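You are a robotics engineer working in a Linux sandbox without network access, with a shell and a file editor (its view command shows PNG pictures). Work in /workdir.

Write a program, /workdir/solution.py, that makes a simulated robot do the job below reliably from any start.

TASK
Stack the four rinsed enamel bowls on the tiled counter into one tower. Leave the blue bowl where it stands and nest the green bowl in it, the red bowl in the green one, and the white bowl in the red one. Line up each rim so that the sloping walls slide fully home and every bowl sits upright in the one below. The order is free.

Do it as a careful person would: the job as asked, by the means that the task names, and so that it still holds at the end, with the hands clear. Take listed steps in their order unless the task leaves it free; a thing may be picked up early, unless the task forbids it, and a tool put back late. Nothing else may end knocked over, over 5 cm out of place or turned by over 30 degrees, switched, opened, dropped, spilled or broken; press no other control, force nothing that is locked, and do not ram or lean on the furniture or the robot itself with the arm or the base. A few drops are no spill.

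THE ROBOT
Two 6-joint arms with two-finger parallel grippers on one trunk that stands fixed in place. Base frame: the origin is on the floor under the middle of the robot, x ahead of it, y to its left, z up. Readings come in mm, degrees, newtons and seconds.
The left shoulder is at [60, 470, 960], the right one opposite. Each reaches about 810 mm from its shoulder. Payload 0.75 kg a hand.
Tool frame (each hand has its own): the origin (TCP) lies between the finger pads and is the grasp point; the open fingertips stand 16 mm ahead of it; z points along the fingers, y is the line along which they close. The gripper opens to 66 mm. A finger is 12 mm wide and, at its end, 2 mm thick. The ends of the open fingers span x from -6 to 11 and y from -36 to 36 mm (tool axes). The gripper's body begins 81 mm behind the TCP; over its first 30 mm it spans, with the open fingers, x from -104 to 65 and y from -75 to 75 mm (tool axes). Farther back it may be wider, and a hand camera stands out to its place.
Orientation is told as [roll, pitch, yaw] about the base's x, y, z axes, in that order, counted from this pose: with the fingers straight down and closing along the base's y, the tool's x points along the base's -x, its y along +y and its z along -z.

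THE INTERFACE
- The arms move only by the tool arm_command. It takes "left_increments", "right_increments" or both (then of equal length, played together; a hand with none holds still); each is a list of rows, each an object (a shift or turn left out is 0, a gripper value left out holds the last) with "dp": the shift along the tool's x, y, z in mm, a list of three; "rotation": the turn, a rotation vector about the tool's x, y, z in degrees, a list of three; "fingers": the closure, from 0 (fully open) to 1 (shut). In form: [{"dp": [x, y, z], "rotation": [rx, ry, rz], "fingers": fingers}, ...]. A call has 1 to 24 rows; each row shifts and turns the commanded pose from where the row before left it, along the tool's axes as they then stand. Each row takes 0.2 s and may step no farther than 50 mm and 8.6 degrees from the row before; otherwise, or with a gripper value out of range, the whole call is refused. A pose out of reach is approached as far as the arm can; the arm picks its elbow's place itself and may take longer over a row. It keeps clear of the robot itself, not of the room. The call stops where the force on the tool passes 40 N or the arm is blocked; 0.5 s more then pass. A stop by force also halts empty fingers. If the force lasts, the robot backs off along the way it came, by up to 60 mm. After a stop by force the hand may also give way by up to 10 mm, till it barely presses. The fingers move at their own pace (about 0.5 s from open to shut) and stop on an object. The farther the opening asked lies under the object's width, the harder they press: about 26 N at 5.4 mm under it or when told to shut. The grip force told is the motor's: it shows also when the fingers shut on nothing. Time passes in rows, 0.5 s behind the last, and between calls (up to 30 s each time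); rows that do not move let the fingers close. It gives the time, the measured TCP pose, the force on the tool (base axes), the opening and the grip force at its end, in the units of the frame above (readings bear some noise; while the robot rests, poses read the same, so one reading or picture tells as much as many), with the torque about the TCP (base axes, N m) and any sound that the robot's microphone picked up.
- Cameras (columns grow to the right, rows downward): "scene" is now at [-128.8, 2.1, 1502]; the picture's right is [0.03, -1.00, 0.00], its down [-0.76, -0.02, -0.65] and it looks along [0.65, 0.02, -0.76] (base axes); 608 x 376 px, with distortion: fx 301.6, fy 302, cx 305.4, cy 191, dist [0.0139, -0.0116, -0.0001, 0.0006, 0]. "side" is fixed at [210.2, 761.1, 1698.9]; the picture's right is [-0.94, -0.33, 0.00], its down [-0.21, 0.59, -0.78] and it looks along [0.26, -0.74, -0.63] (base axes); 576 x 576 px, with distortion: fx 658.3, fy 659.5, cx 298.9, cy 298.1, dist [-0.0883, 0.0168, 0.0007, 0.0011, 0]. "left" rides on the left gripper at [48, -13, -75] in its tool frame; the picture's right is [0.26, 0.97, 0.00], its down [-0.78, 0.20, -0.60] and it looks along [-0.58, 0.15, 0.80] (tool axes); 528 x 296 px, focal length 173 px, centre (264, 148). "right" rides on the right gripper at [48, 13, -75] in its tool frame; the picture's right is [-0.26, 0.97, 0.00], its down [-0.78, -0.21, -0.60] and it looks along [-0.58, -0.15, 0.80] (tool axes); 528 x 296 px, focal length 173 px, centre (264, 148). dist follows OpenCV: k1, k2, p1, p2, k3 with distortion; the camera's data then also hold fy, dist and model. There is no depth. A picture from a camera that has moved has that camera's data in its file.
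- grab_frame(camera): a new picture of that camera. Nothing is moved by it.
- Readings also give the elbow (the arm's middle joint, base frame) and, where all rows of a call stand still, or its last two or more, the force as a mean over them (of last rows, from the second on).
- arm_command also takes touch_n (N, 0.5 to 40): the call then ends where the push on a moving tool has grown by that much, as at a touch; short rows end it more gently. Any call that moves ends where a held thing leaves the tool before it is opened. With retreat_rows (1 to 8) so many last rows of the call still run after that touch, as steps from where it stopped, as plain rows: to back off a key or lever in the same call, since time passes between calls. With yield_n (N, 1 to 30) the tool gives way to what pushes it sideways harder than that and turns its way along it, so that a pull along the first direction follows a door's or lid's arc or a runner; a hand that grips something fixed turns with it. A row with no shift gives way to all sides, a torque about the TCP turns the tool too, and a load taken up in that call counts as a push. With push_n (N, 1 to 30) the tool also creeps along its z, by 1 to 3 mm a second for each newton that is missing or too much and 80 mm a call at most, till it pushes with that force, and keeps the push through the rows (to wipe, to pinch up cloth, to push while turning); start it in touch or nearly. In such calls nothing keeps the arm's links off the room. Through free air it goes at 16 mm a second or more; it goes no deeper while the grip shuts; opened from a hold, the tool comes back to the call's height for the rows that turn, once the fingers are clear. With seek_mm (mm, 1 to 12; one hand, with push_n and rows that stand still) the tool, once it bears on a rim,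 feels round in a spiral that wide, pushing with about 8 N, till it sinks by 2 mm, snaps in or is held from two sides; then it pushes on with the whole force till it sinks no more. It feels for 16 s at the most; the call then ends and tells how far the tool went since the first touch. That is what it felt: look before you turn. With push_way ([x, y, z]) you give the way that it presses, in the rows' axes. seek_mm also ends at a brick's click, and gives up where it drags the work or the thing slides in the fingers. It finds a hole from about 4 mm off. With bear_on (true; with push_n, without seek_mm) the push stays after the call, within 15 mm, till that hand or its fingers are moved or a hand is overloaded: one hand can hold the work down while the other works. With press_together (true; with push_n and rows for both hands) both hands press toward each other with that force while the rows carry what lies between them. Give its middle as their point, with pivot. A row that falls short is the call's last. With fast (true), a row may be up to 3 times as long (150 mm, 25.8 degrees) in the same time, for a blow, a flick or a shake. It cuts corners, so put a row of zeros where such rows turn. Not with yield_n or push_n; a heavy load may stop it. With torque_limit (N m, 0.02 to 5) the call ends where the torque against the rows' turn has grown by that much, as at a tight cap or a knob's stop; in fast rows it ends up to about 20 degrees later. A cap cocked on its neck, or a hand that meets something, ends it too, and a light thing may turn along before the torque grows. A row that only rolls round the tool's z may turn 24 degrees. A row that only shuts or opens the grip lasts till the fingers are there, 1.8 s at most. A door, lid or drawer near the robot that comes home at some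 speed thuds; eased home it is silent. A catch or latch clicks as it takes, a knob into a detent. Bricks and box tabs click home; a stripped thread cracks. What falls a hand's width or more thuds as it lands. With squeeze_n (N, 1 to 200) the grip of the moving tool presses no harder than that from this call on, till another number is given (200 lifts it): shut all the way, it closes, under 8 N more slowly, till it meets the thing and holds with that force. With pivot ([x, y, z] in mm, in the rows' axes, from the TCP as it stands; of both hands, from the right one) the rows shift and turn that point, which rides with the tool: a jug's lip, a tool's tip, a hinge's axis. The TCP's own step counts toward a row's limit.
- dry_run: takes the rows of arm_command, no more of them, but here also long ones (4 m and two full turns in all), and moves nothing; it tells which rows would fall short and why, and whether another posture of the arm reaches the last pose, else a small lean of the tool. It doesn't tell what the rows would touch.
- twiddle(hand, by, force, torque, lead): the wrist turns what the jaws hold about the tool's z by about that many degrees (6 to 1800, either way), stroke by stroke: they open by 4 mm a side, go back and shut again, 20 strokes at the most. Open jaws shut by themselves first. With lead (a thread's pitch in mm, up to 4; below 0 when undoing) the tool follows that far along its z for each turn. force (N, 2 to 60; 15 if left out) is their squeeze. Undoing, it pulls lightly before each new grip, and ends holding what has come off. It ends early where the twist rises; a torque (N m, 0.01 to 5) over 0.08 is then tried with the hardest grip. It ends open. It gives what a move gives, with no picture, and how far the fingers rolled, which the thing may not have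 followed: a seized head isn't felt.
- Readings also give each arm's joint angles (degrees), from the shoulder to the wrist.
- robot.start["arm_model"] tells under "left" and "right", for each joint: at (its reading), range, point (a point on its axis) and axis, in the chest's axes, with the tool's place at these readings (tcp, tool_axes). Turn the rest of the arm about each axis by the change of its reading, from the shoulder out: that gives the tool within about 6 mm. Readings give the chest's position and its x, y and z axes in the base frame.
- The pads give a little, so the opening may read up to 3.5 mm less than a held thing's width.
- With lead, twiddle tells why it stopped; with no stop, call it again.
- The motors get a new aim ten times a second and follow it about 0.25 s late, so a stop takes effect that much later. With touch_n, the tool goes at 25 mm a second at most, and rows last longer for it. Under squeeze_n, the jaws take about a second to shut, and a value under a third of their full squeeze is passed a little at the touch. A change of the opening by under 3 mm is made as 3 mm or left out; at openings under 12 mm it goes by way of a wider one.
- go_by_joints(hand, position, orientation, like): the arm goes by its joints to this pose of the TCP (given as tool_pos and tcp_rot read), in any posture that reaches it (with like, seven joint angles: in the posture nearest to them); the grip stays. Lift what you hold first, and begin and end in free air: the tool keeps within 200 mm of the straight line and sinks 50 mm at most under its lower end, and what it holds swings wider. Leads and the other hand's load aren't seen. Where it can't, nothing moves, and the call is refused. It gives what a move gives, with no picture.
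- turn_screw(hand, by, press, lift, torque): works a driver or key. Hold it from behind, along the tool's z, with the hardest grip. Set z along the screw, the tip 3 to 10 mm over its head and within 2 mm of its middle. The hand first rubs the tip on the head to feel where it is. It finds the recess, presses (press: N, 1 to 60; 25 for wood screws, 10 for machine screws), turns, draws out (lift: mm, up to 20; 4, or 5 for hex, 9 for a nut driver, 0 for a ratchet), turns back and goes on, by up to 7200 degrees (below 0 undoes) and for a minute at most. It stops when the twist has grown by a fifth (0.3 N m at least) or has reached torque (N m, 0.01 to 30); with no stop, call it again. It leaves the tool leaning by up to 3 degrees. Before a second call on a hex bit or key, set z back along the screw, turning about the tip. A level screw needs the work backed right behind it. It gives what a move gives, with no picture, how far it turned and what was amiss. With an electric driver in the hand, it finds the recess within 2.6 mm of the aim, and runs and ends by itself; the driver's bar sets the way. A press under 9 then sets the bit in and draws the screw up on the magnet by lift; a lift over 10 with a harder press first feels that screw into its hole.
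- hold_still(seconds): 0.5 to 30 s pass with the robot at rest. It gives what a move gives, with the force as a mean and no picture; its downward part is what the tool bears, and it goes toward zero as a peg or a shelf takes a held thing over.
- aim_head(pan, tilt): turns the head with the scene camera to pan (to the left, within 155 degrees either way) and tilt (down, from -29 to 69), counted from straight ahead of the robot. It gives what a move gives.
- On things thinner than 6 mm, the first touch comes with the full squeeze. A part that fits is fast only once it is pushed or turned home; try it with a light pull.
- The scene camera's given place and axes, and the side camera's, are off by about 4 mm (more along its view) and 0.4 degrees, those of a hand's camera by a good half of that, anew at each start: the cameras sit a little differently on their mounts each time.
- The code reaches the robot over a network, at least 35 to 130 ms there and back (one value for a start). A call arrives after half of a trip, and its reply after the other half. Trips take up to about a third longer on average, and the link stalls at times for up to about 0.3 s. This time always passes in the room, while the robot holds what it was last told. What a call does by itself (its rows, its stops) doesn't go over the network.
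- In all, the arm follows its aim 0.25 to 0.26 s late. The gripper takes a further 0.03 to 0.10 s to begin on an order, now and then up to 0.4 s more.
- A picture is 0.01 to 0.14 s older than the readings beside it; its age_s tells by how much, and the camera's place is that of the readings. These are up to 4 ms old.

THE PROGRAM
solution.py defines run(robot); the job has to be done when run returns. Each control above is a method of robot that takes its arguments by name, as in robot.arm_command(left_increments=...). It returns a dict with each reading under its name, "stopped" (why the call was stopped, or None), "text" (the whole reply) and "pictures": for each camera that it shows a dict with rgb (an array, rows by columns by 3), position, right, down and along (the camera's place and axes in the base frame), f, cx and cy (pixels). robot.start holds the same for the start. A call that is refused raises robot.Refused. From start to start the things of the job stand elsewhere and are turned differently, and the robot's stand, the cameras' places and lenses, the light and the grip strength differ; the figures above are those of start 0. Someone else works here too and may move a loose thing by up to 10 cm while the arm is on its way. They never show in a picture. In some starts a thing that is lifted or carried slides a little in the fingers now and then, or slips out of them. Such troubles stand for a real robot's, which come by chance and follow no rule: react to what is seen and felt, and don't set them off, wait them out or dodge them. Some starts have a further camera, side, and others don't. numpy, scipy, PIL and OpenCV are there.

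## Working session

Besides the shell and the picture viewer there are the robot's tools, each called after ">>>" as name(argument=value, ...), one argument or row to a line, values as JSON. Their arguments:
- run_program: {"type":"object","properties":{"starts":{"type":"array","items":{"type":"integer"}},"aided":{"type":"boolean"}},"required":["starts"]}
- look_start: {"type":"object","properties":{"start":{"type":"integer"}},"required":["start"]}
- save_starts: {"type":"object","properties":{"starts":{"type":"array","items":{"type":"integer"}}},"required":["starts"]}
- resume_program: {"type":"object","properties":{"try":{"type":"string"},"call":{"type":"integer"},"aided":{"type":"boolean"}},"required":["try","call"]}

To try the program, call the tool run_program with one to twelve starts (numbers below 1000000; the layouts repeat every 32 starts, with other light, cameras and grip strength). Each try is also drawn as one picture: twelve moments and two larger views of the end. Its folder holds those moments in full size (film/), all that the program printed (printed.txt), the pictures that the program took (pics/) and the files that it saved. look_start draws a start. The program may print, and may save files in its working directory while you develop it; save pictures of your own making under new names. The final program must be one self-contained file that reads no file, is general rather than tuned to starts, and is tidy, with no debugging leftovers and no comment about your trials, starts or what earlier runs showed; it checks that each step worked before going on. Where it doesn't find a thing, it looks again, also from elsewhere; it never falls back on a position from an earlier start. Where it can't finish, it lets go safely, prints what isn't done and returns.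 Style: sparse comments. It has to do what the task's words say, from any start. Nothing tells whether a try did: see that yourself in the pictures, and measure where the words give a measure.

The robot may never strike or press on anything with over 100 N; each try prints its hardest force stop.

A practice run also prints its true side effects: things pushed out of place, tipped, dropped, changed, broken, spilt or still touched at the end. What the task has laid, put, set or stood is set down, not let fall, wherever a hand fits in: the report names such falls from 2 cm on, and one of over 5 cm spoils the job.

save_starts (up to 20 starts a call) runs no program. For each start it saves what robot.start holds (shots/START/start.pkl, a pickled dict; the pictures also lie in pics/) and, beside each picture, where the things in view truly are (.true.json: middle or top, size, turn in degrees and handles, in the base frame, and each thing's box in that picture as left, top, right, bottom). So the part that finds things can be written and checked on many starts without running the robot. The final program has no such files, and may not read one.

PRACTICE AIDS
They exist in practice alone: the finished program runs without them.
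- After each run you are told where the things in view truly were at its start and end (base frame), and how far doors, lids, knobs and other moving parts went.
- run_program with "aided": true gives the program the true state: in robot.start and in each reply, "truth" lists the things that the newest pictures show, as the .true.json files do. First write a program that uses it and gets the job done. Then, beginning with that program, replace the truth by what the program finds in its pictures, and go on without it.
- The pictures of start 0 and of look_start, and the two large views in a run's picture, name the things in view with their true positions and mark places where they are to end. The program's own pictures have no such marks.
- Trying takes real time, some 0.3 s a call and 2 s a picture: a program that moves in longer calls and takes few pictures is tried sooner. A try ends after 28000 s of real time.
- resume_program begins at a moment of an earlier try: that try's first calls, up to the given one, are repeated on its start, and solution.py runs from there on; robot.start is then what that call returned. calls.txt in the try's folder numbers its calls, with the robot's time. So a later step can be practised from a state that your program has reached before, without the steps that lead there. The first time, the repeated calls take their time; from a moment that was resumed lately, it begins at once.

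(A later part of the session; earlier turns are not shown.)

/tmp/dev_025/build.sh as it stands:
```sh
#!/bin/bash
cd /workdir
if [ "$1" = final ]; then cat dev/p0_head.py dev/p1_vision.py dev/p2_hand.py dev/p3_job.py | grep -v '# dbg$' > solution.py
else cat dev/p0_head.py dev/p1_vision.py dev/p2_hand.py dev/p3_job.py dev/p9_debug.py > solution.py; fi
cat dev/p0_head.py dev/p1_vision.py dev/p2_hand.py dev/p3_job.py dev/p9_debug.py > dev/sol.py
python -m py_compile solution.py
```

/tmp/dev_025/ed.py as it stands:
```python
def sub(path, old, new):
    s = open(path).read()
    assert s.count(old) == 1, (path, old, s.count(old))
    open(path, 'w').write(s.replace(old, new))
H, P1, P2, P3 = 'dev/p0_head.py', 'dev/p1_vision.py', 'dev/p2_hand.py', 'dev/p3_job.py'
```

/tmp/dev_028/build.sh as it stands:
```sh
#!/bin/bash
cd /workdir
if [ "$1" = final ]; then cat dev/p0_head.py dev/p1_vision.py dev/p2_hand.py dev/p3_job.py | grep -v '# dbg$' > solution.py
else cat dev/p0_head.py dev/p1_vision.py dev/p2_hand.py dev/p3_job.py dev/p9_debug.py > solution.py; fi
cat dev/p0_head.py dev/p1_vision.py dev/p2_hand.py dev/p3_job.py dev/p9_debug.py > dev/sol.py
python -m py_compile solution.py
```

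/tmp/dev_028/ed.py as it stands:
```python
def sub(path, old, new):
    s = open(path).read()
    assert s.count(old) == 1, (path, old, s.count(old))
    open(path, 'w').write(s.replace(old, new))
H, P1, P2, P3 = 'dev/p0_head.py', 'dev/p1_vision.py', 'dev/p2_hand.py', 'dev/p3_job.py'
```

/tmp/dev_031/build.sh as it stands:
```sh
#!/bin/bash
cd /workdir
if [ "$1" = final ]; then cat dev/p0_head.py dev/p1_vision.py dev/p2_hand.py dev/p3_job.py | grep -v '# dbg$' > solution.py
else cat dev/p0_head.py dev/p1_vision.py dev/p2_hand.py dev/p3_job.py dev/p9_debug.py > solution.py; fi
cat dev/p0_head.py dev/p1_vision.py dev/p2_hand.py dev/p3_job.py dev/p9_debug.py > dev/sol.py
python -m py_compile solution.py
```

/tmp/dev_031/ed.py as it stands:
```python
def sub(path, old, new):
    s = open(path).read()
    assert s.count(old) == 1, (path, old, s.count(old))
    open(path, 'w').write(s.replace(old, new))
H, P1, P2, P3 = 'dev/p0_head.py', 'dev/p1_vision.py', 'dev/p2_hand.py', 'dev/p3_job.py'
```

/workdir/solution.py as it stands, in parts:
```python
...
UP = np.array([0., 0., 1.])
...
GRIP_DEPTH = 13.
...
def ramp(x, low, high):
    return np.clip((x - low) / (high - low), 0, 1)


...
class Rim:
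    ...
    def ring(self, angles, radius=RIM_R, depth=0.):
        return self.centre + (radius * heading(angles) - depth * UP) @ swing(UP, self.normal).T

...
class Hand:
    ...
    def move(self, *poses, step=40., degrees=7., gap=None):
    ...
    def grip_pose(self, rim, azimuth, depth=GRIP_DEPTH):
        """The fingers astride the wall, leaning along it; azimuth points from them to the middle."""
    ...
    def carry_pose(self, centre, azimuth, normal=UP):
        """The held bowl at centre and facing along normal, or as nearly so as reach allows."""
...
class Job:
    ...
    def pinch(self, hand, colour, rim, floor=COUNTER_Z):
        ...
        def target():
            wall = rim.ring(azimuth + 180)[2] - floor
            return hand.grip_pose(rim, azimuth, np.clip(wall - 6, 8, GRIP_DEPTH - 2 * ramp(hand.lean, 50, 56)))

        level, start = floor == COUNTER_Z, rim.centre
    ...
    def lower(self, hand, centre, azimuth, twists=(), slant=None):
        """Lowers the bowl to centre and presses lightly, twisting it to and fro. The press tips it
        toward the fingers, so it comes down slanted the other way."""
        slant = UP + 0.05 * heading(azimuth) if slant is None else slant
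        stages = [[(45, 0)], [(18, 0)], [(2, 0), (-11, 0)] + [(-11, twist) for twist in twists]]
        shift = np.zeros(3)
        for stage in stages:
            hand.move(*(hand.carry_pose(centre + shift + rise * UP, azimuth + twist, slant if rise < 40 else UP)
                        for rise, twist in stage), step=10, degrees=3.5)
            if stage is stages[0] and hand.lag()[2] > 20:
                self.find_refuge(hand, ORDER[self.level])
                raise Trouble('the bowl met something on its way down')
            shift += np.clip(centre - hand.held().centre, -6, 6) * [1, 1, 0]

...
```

```bash
cd /workdir && python - <<'EOF'
import sys; sys.path.insert(0,'dev')
from ed import *
sub(P3, """            wall = rim.ring(azimuth + 180)[2] - floor
            return hand.grip_pose(rim, azimuth, np.clip(wall - 6, 8, GRIP_DEPTH - 2 * ramp(hand.lean, 50, 56)))
""", """            wall, deepest = rim.ring(azimuth + 180)[2] - floor, GRIP_DEPTH - 2 * ramp(hand.lean, 50, 56)
            return hand.grip_pose(rim, azimuth, np.clip(wall - 6, 8, deepest))
""")
sub(P3, """            hand.move(*(hand.carry_pose(centre + shift + rise * UP, azimuth + twist, slant if rise < 40 else UP)
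                        for rise, twist in stage), step=10, degrees=3.5)
""", """            facing = UP if stage is stages[0] else slant
            hand.move(*(hand.carry_pose(centre + shift + rise * UP, azimuth + twist, facing)
                        for rise, twist in stage), step=10, degrees=3.5)
""")
s=open(P1).read().rstrip('\n')+'\n'; open(P1,'w').write(s)
EOF
dev/build.sh final && sed -n '85,102p;290,304p' solution.py && grep -n "#" solution.py | wc -l && sed -n '/^def off_flat/,/^class Job/p' solution.py && grep -n -B4 "^def off_flat" solution.py && cp solution.py /tmp/final_a.py && cp -r dev /tmp/dev_final_a
```

```text
class Rim:
    def __init__(self, centre, normal=UP):
        self.centre, self.normal = np.array(centre, float), np.array(normal, float)

    def ring(self, angles, radius=RIM_R, depth=0.):
        return self.centre + (radius * heading(angles) - depth * UP) @ swing(UP, self.normal).T

    def righted(self, azimuth):
        """The rim after a pinch, which swings up a bowl that is gripped on its high side."""
        slope = np.degrees(np.arcsin(self.normal @ heading(azimuth)))
        if slope < 2:
            return self
        pivot, lift = self.ring(azimuth + 180, GRIP_R, 6), turn(min(slope - 2, 30) * heading(azimuth - 90))
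        return Rim(pivot + lift @ (self.centre - pivot), lift @ self.normal)


def fit(misses, x, noise):
        spread, bared = new > cv2.dilate(old, None), cv2.erode(old, None) * (self.maps['tile'] > 0.6)
        return (spread.sum() + bared.sum()) / max(old.sum(), 1)

    def counter_front(self, y):
        """The x of the counter's front, by where the lower edge of its tiles shows."""
        ys, xs = np.meshgrid(y + np.arange(-150, 151, 10.), np.arange(200, 700, 2.))
        points = np.stack([xs, ys, np.full_like(xs, COUNTER_Z - APRON)], -1)
        tiled = self.sample(self.maps['tile'], self.project(points)).mean(1) > 0.5
        solid = np.convolve(tiled, np.ones(10), 'valid') == 10
        return xs[solid.argmax(), 0] if solid.any() else None


class Hand:
    """One arm. A pose is (position, rotation matrix), with the wrist's known skew taken out."""

32
def off_flat(facet, leeway):
    """A cost for azimuths that miss the flats, if one of these is known."""
    return lambda azimuth: 0. if facet is None else (wrap(azimuth - facet, FACET) / leeway) ** 2


class Job:
539-                      self.grip_pose(Rim([340, -520 * self.sign, 1150]), 20 * self.sign))
540-            self.parked = True
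541-
542-
543:def off_flat(facet, leeway):
```

>>> run_program(
  starts=[24,25,26,27,28,29,30,31],
)

```text
start 24: the program ran to its end; ended at 191 s after 141 calls; force stops 0; side effects: none; picture: runs/032_start24/film.png
truly, at the start (base frame, mm): enamel bowl middle [523.0, -203.0, 951.0], turned 23.0 degrees; enamel bowl top [567.0, 4.0, 924.0], turned 71.0 degrees; enamel bowl middle [511.0, 293.0, 951.0], turned 145.0 degrees; enamel bowl top [521.0, -204.0, 924.0], turned 23.0 degrees; enamel bowl middle [635.0, -416.0, 951.0], turned -162.0 degrees; enamel bowl top [513.0, 292.0, 924.0], turned 145.0 degrees; enamel bowl middle [568.0, 6.0, 951.0], turned 71.0 degrees
truly, at the end (base frame, mm): enamel bowl middle [566.0, 4.0, 966.0], turned 70.0 degrees; enamel bowl top [565.0, 1.0, 924.0], turned 70.0 degrees; enamel bowl middle [565.0, 4.0, 981.0], turned 110.0 degrees; enamel bowl top [565.0, 1.0, 939.0], turned 70.0 degrees; enamel bowl middle [565.0, -1.0, 996.0], turned -90.0 degrees; enamel bowl top [565.0, 1.0, 954.0], turned 110.0 degrees; pink dish cloth middle [387.0, -734.0, 921.0], its own corners [[283.0, -636.0, 921.0], [287.0, -833.0, 921.0], [486.0, -829.0, 921.0], [481.0, -632.0, 921.0]], 100% lying open; stove oven dial middle [390.0, 658.0, 833.0], turned to 0.0 degrees (shut 0.0, open 260.0); stove front right knob middle [390.0, 814.0, 833.0], turned to 0.0 degrees (shut 0.0, open 160.0)
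truly, parts that move: stove oven dial turns from 0 (shut) to 260 (open) degrees: 0 at the start, 0 to 0 on the way, 0 at the end; stove front right knob turns from 0 (shut) to 160 (open) degrees: 0 at the start, 0 to 0 on the way, 0 at the end; left hot plate heat dial turns from 210 (shut) to 0 (open) degrees: 210 at the start, 210 to 210 on the way, 210 at the end; blender speed dial turns from 0 (shut) to 110 (open) degrees: 0 at the start, 0 to 0 on the way, 0 at the end; right hot plate heat dial turns from 210 (shut) to 0 (open) degrees: 210 at the start, 210 to 210 on the way, 210 at the end; dish cabinet right drawer slides from 0 (shut) to 312 (open) mm: 0 at the start, 0 to 0 on the way, 0 at the end; dish cabinet left drawer slides from 0 (shut) to 312 (open) mm: 0 at the start, 0 to 0 on the way, 0 at the end
All four bowls are nested.

start 25: the program ran to its end; ended at 202 s after 156 calls; force stops 0; side effects: none; picture: runs/032_start25/film.png
truly, at the start (base frame, mm): enamel bowl middle [512.0, -190.0, 951.0], turned 176.0 degrees; enamel bowl top [564.0, 21.0, 924.0], turned -14.0 degrees; enamel bowl middle [623.0, 279.0, 951.0], turned -38.0 degrees; enamel bowl top [514.0, -190.0, 924.0], turned 176.0 degrees; enamel bowl middle [519.0, -496.0, 951.0], turned -174.0 degrees; stove oven dial middle [390.0, 658.0, 833.0], turned to 0.0 degrees (shut 0.0, open 260.0); enamel bowl middle [566.0, 20.0, 951.0], turned -14.0 degrees
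truly, at the end (base frame, mm): enamel bowl middle [561.0, 27.0, 966.0], turned -130.0 degrees; enamel bowl top [562.0, 29.0, 924.0], turned -10.0 degrees; enamel bowl middle [562.0, 27.0, 981.0], turned -90.0 degrees; enamel bowl top [562.0, 29.0, 939.0], turned -130.0 degrees; enamel bowl middle [563.0, 26.0, 997.0], turned -90.0 degrees; enamel bowl top [562.0, 29.0, 954.0], turned -90.0 degrees; pink dish cloth middle [387.0, -734.0, 921.0], its own corners [[283.0, -636.0, 921.0], [287.0, -833.0, 921.0], [486.0, -829.0, 921.0], [481.0, -632.0, 921.0]], 100% lying open; stove oven dial middle [390.0, 658.0, 833.0], turned to 0.0 degrees (shut 0.0, open 260.0); stove front right knob middle [390.0, 814.0, 833.0], turned to 0.0 degrees (shut 0.0, open 160.0)
truly, parts that move: stove oven dial turns from 0 (shut) to 260 (open) degrees: 0 at the start, 0 to 0 on the way, 0 at the end; stove front right knob turns from 0 (shut) to 160 (open) degrees: 0 at the start, 0 to 0 on the way, 0 at the end; left hot plate heat dial turns from 210 (shut) to 0 (open) degrees: 210 at the start, 210 to 210 on the way, 210 at the end; blender speed dial turns from 0 (shut) to 110 (open) degrees: 0 at the start, 0 to 0 on the way, 0 at the end; right hot plate heat dial turns from 210 (shut) to 0 (open) degrees: 210 at the start, 210 to 210 on the way, 210 at the end; dish cabinet left drawer slides from 0 (shut) to 312 (open) mm: 0 at the start, 0 to 0 on the way, 0 at the end; dish cabinet right drawer slides from 0 (shut) to 312 (open) mm: 0 at the start, 0 to 0 on the way, 0 at the end
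All four bowls are nested.

start 26: the program ran to its end; ended at 174 s after 127 calls; force stops 0; side effects: none; picture: runs/032_start26/film.png
truly, at the start (base frame, mm): enamel bowl middle [386.0, -208.0, 951.0], turned -6.0 degrees; enamel bowl top [521.0, -8.0, 924.0], turned -136.0 degrees; enamel bowl middle [552.0, 267.0, 951.0], turned -169.0 degrees; enamel bowl top [384.0, -208.0, 924.0], turned -6.0 degrees; enamel bowl middle [419.0, -543.0, 951.0], turned -4.0 degrees; enamel bowl top [554.0, 267.0, 924.0], turned -169.0 degrees; enamel bowl middle [519.0, -10.0, 951.0], turned -136.0 degrees; stove oven dial middle [290.0, 658.0, 833.0], turned to 0.0 degrees (shut 0.0, open 260.0); left hot plate heat dial middle [639.0, -160.0, 959.0], turned to 210.0 degrees (shut 210.0, open 0.0)
truly, at the end (base frame, mm): enamel bowl middle [533.0, -18.0, 966.0], turned 10.0 degrees; enamel bowl top [531.0, -18.0, 924.0], turned -150.0 degrees; enamel bowl middle [529.0, -16.0, 981.0], turned 130.0 degrees; enamel bowl top [531.0, -18.0, 939.0], turned 10.0 degrees; enamel bowl middle [533.0, -16.0, 997.0], turned 50.0 degrees; enamel bowl top [531.0, -18.0, 954.0], turned 130.0 degrees; pink dish cloth middle [287.0, -734.0, 921.0], its own corners [[183.0, -636.0, 921.0], [187.0, -833.0, 921.0], [386.0, -829.0, 921.0], [381.0, -632.0, 921.0]], 100% lying open; stove oven dial middle [290.0, 658.0, 833.0], turned to 0.0 degrees (shut 0.0, open 260.0); right hot plate heat dial middle [639.0, -380.0, 959.0], turned to 210.0 degrees (shut 210.0, open 0.0)
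truly, parts that move: stove oven dial turns from 0 (shut) to 260 (open) degrees: 0 at the start, 0 to 0 on the way, 0 at the end; left hot plate heat dial turns from 210 (shut) to 0 (open) degrees: 210 at the start, 210 to 210 on the way, 210 at the end; right hot plate heat dial turns from 210 (shut) to 0 (open) degrees: 210 at the start, 210 to 210 on the way, 210 at the end; stove front right knob turns from 0 (shut) to 160 (open) degrees: 0 at the start, 0 to 0 on the way, 0 at the end; blender speed dial turns from 0 (shut) to 110 (open) degrees: 0 at the start, 0 to 0 on the way, 0 at the end; dish cabinet right drawer slides from 0 (shut) to 312 (open) mm: 0 at the start, 0 to 0 on the way, 0 at the end; dish cabinet left drawer slides from 0 (shut) to 312 (open) mm: 0 at the start, 0 to 0 on the way, 0 at the end
All four bowls are nested.

start 27: the program ran to its end; ended at 300 s after 215 calls; force stops 0; side effects: none; picture: runs/032_start27/film.png
truly, at the start (base frame, mm): enamel bowl middle [580.0, -260.0, 951.0], turned -58.0 degrees; enamel bowl top [596.0, 6.0, 924.0], turned 33.0 degrees; enamel bowl middle [638.0, 308.0, 951.0], turned 90.0 degrees; enamel bowl top [579.0, -258.0, 924.0], turned -58.0 degrees; enamel bowl middle [537.0, -482.0, 951.0], turned -45.0 degrees; enamel bowl top [638.0, 306.0, 924.0], turned 90.0 degrees; stove oven dial middle [390.0, 658.0, 833.0], turned to 0.0 degrees (shut 0.0, open 260.0); enamel bowl middle [598.0, 7.0, 951.0], turned 33.0 degrees
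truly, at the end (base frame, mm): enamel bowl middle [596.0, 15.0, 966.0], turned -23.0 degrees; enamel bowl top [594.0, 16.0, 924.0], turned 17.0 degrees; enamel bowl middle [595.0, 17.0, 981.0], turned 57.0 degrees; enamel bowl top [594.0, 16.0, 939.0], turned -23.0 degrees; enamel bowl middle [593.0, 18.0, 996.0], turned 97.0 degrees; enamel bowl top [594.0, 16.0, 954.0], turned 57.0 degrees; pink dish cloth middle [387.0, -734.0, 921.0], its own corners [[283.0, -636.0, 921.0], [287.0, -833.0, 921.0], [486.0, -829.0, 921.0], [481.0, -632.0, 921.0]], 100% lying open; stove oven dial middle [390.0, 658.0, 833.0], turned to 0.0 degrees (shut 0.0, open 260.0); stove front right knob middle [390.0, 814.0, 833.0], turned to 0.0 degrees (shut 0.0, open 160.0)
truly, parts that move: stove oven dial turns from 0 (shut) to 260 (open) degrees: 0 at the start, 0 to 0 on the way, 0 at the end; stove front right knob turns from 0 (shut) to 160 (open) degrees: 0 at the start, 0 to 0 on the way, 0 at the end; left hot plate heat dial turns from 210 (shut) to 0 (open) degrees: 210 at the start, 210 to 210 on the way, 210 at the end; blender speed dial turns from 0 (shut) to 110 (open) degrees: 0 at the start, 0 to 0 on the way, 0 at the end; right hot plate heat dial turns from 210 (shut) to 0 (open) degrees: 210 at the start, 210 to 210 on the way, 210 at the end; dish cabinet right drawer slides from 0 (shut) to 312 (open) mm: 0 at the start, 0 to 0 on the way, 0 at the end; dish cabinet left drawer slides from 0 (shut) to 312 (open) mm: 0 at the start, 0 to 0 on the way, 0 at the end
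Setback: the red bowl slipped out.
Setback: stopped in row 1 (left hand): the held thing left the tool; the commanded pose is now the measured one.
Setback: stopped in row 3 (right hand): the held thing left the tool; the commanded pose is now the measured one.
Setback: the white bowl slid in the fingers.
Setback: stopped in row 3 (right hand): the held thing left the tool; the commanded pose is now the measured one.
All four bowls are nested.

start 28: the program ran to its end; ended at 168 s after 126 calls; force stops 0; side effects: none; picture: runs/032_start28/film.png
truly, at the start (base frame, mm): enamel bowl middle [447.0, -183.0, 951.0], turned -111.0 degrees; enamel bowl top [487.0, 6.0, 924.0], turned -91.0 degrees; enamel bowl middle [471.0, 343.0, 951.0], turned -7.0 degrees; enamel bowl top [448.0, -181.0, 924.0], turned -111.0 degrees; enamel bowl middle [543.0, -470.0, 951.0], turned 96.0 degrees; enamel bowl top [469.0, 343.0, 924.0], turned -7.0 degrees; enamel bowl middle [487.0, 4.0, 951.0], turned -91.0 degrees
truly, at the end (base frame, mm): enamel bowl middle [483.0, 9.0, 966.0], turned -125.0 degrees; enamel bowl top [485.0, 10.0, 924.0], turned -85.0 degrees; enamel bowl middle [486.0, 9.0, 982.0], turned -45.0 degrees; enamel bowl top [485.0, 10.0, 939.0], turned -125.0 degrees; enamel bowl middle [484.0, 13.0, 997.0], turned 115.0 degrees; enamel bowl top [485.0, 12.0, 955.0], turned -45.0 degrees; pink dish cloth middle [337.0, -734.0, 921.0], its own corners [[233.0, -636.0, 921.0], [237.0, -833.0, 921.0], [436.0, -829.0, 921.0], [431.0, -632.0, 921.0]], 100% lying open; stove oven dial middle [340.0, 657.0, 833.0], turned to 0.0 degrees (shut 0.0, open 260.0); stove front right knob middle [341.0, 814.0, 833.0], turned to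 0.0 degrees (shut 0.0, open 160.0)
truly, parts that move: stove oven dial turns from 0 (shut) to 260 (open) degrees: 0 at the start, 0 to 0 on the way, 0 at the end; stove front right knob turns from 0 (shut) to 160 (open) degrees: 0 at the start, 0 to 0 on the way, 0 at the end; left hot plate heat dial turns from 210 (shut) to 0 (open) degrees: 210 at the start, 210 to 210 on the way, 210 at the end; blender speed dial turns from 0 (shut) to 110 (open) degrees: 0 at the start, 0 to 0 on the way, 0 at the end; right hot plate heat dial turns from 210 (shut) to 0 (open) degrees: 210 at the start, 210 to 210 on the way, 210 at the end; dish cabinet right drawer slides from 0 (shut) to 312 (open) mm: 0 at the start, 0 to 0 on the way, 0 at the end; dish cabinet left drawer slides from 0 (shut) to 312 (open) mm: 0 at the start, 0 to 0 on the way, 0 at the end
All four bowls are nested.

start 29: the program ran to its end; ended at 181 s after 129 calls; force stops 0; side effects: none; picture: runs/032_start29/film.png
truly, at the start (base frame, mm): enamel bowl middle [491.0, -213.0, 951.0], turned 125.0 degrees; enamel bowl top [478.0, 54.0, 924.0], turned 162.0 degrees; enamel bowl middle [584.0, 317.0, 951.0], turned 114.0 degrees; enamel bowl top [492.0, -215.0, 924.0], turned 125.0 degrees; enamel bowl middle [466.0, -444.0, 951.0], turned 156.0 degrees; enamel bowl top [585.0, 315.0, 924.0], turned 114.0 degrees; enamel bowl middle [476.0, 55.0, 951.0], turned 162.0 degrees
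truly, at the end (base frame, mm): enamel bowl middle [476.0, 59.0, 966.0], turned 118.0 degrees; enamel bowl top [477.0, 57.0, 924.0], turned 158.0 degrees; enamel bowl middle [476.0, 60.0, 981.0], turned 118.0 degrees; enamel bowl top [477.0, 57.0, 939.0], turned 118.0 degrees; enamel bowl middle [476.0, 56.0, 997.0], turned -122.0 degrees; enamel bowl top [477.0, 58.0, 955.0], turned 118.0 degrees; pink dish cloth middle [337.0, -734.0, 921.0], its own corners [[233.0, -636.0, 921.0], [237.0, -833.0, 921.0], [436.0, -829.0, 921.0], [431.0, -632.0, 921.0]], 100% lying open; stove oven dial middle [340.0, 657.0, 833.0], turned to 0.0 degrees (shut 0.0, open 260.0); stove front right knob middle [341.0, 814.0, 833.0], turned to 0.0 degrees (shut 0.0, open 160.0)
truly, parts that move: stove oven dial turns from 0 (shut) to 260 (open) degrees: 0 at the start, 0 to 0 on the way, 0 at the end; stove front right knob turns from 0 (shut) to 160 (open) degrees: 0 at the start, 0 to 0 on the way, 0 at the end; left hot plate heat dial turns from 210 (shut) to 0 (open) degrees: 210 at the start, 210 to 210 on the way, 210 at the end; blender speed dial turns from 0 (shut) to 110 (open) degrees: 0 at the start, 0 to 0 on the way, 0 at the end; dish cabinet left drawer slides from 0 (shut) to 312 (open) mm: 0 at the start, 0 to 0 on the way, 0 at the end; right hot plate heat dial turns from 210 (shut) to 0 (open) degrees: 210 at the start, 210 to 210 on the way, 210 at the end; dish cabinet right drawer slides from 0 (shut) to 312 (open) mm: 0 at the start, 0 to 0 on the way, 0 at the end
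All four bowls are nested.

start 30: the program ran to its end; ended at 209 s after 150 calls; force stops 0; side effects: none; picture: runs/032_start30/film.png
truly, at the start (base frame, mm): enamel bowl middle [395.0, -172.0, 951.0], turned 83.0 degrees; enamel bowl top [484.0, 16.0, 924.0], turned 162.0 degrees; enamel bowl middle [457.0, 263.0, 951.0], turned 39.0 degrees; enamel bowl top [395.0, -174.0, 924.0], turned 83.0 degrees; enamel bowl middle [431.0, -370.0, 951.0], turned 104.0 degrees; enamel bowl top [455.0, 262.0, 924.0], turned 39.0 degrees; enamel bowl middle [482.0, 17.0, 951.0], turned 162.0 degrees; left hot plate heat dial middle [639.0, -160.0, 959.0], turned to 210.0 degrees (shut 210.0, open 0.0); blender speed dial middle [662.0, 150.0, 975.0], turned to 0.0 degrees (shut 0.0, open 110.0); right hot plate heat dial middle [639.0, -380.0, 959.0], turned to 210.0 degrees (shut 210.0, open 0.0)
truly, at the end (base frame, mm): enamel bowl middle [475.0, 14.0, 966.0], turned 79.0 degrees; enamel bowl top [475.0, 11.0, 924.0], turned 159.0 degrees; enamel bowl middle [476.0, 13.0, 981.0], turned 39.0 degrees; enamel bowl top [475.0, 11.0, 939.0], turned 79.0 degrees; enamel bowl middle [474.0, 13.0, 996.0], turned 119.0 degrees; enamel bowl top [475.0, 11.0, 954.0], turned 39.0 degrees; pink dish cloth middle [287.0, -734.0, 921.0], its own corners [[183.0, -636.0, 921.0], [187.0, -833.0, 921.0], [386.0, -829.0, 921.0], [381.0, -632.0, 921.0]], 100% lying open; stove oven dial middle [290.0, 658.0, 833.0], turned to 0.0 degrees (shut 0.0, open 260.0); stove front right knob middle [290.0, 814.0, 833.0], turned to 0.0 degrees (shut 0.0, open 160.0); right hot plate heat dial middle [639.0, -380.0, 959.0], turned to 210.0 degrees (shut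 210.0, open 0.0)
truly, parts that move: left hot plate heat dial turns from 210 (shut) to 0 (open) degrees: 210 at the start, 210 to 210 on the way, 210 at the end; blender speed dial turns from 0 (shut) to 110 (open) degrees: 0 at the start, 0 to 0 on the way, 0 at the end; right hot plate heat dial turns from 210 (shut) to 0 (open) degrees: 210 at the start, 210 to 210 on the way, 210 at the end; stove oven dial turns from 0 (shut) to 260 (open) degrees: 0 at the start, 0 to 0 on the way, 0 at the end; stove front right knob turns from 0 (shut) to 160 (open) degrees: 0 at the start, 0 to 0 on the way, 0 at the end; dish cabinet right drawer slides from 0 (shut) to 312 (open) mm: 0 at the start, 0 to 0 on the way, 0 at the end; dish cabinet left drawer slides from 0 (shut) to 312 (open) mm: 0 at the start, 0 to 0 on the way, 0 at the end
All four bowls are nested.

start 31: the program ran to its end; ended at 159 s after 118 calls; force stops 0; side effects: none; picture: runs/032_start31/film.png
truly, at the start (base frame, mm): enamel bowl middle [539.0, -204.0, 951.0], turned 122.0 degrees; enamel bowl top [565.0, 10.0, 924.0], turned 148.0 degrees; enamel bowl middle [568.0, 245.0, 951.0], turned -2.0 degrees; enamel bowl top [540.0, -206.0, 924.0], turned 122.0 degrees; enamel bowl middle [455.0, -427.0, 951.0], turned 178.0 degrees; enamel bowl top [566.0, 245.0, 924.0], turned -2.0 degrees; stove oven dial middle [340.0, 658.0, 833.0], turned to 0.0 degrees (shut 0.0, open 260.0); enamel bowl middle [563.0, 11.0, 951.0], turned 148.0 degrees; left hot plate heat dial middle [689.0, -160.0, 959.0], turned to 210.0 degrees (shut 210.0, open 0.0)
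truly, at the end (base frame, mm): enamel bowl middle [556.0, 16.0, 966.0], turned 150.0 degrees; enamel bowl top [558.0, 14.0, 924.0], turned 150.0 degrees; enamel bowl middle [559.0, 13.0, 981.0], turned -50.0 degrees; enamel bowl top [558.0, 14.0, 939.0], turned 150.0 degrees; enamel bowl middle [557.0, 13.0, 997.0], turned -130.0 degrees; enamel bowl top [558.0, 14.0, 954.0], turned -50.0 degrees; pink dish cloth middle [337.0, -734.0, 921.0], its own corners [[233.0, -636.0, 921.0], [237.0, -833.0, 921.0], [436.0, -829.0, 921.0], [431.0, -632.0, 921.0]], 100% lying open; stove oven dial middle [340.0, 658.0, 833.0], turned to 0.0 degrees (shut 0.0, open 260.0); stove front right knob middle [340.0, 814.0, 833.0], turned to 0.0 degrees (shut 0.0, open 160.0)
truly, parts that move: stove oven dial turns from 0 (shut) to 260 (open) degrees: 0 at the start, 0 to 0 on the way, 0 at the end; left hot plate heat dial turns from 210 (shut) to 0 (open) degrees: 210 at the start, 210 to 210 on the way, 210 at the end; stove front right knob turns from 0 (shut) to 160 (open) degrees: 0 at the start, 0 to 0 on the way, 0 at the end; blender speed dial turns from 0 (shut) to 110 (open) degrees: 0 at the start, 0 to 0 on the way, 0 at the end; right hot plate heat dial turns from 210 (shut) to 0 (open) degrees: 210 at the start, 210 to 210 on the way, 210 at the end; dish cabinet right drawer slides from 0 (shut) to 312 (open) mm: 0 at the start, 0 to 0 on the way, 0 at the end; dish cabinet left drawer slides from 0 (shut) to 312 (open) mm: 0 at the start, 0 to 0 on the way, 0 at the end
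All four bowls are nested.
```

View /workdir/runs/032_start27/film.png

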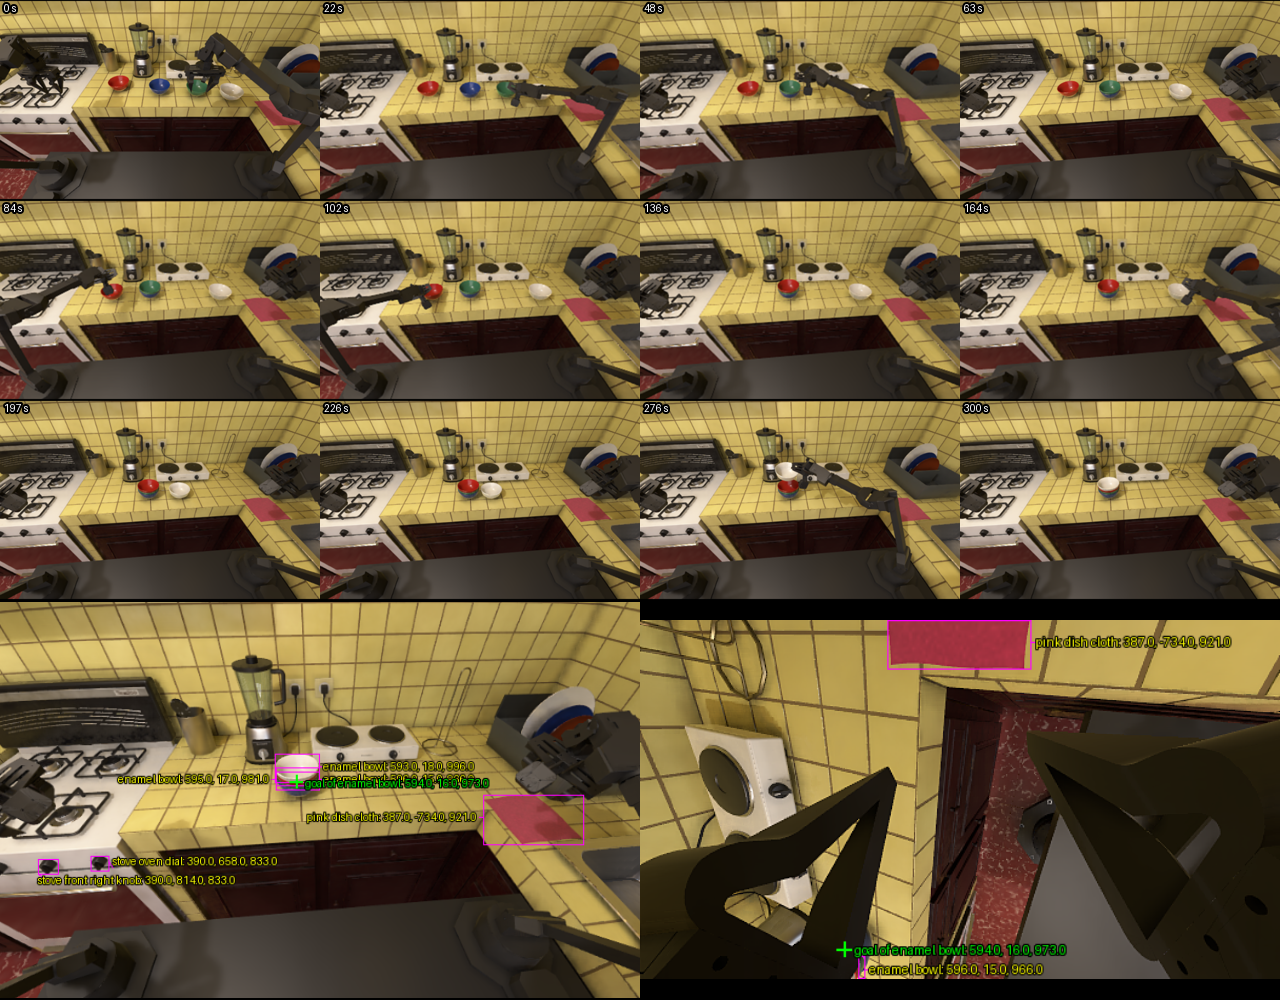

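```bash
cd /workdir && ls runs/032_start27 && cat runs/032_start27/printed.txt && grep -n -i -E "left the tool|stopped|thud" runs/032_start27/calls.txt | cut -c1-250; head -c 600 runs/032_start27/calls.txt
```

```text
calls.txt
film
film.png
pics
printed.txt
solution.py
Setback: the red bowl slipped out.
Setback: stopped in row 1 (left hand): the held thing left the tool; the commanded pose is now the measured one.
Setback: stopped in row 3 (right hand): the held thing left the tool; the commanded pose is now the measured one.
Setback: the white bowl slid in the fingers.
Setback: stopped in row 3 (right hand): the held thing left the tool; the commanded pose is now the measured one.
All four bowls are nested.
1 4.0 s arm_command
2 8.0 s arm_command
3 9.2 s aim_head
4 9.3 s grab_frame
5 13.4 s arm_command
6 13.5 s grab_frame
7 15.1 s arm_command
8 17.5 s arm_command
9 17.6 s grab_frame
10 19.8 s arm_command
11 19.9 s grab_frame
12 21.9 s arm_command
13 23.2 s arm_command
14 23.3 s grab_frame
15 23.8 s grab_frame
16 25.3 s arm_command
17 25.4 s grab_frame
18 26.8 s arm_command
19 27.0 s grab_frame
20 29.2 s arm_command
21 29.3 s grab_frame
22 29.8 s grab_frame
23 31.8 s arm_command
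24 33.1 s arm_command
25 36.5 s arm_command
26 36.6 s grab_frame
27 38.6 s arm_command
28 39.8 s arm_command
29 43.2 s a
```

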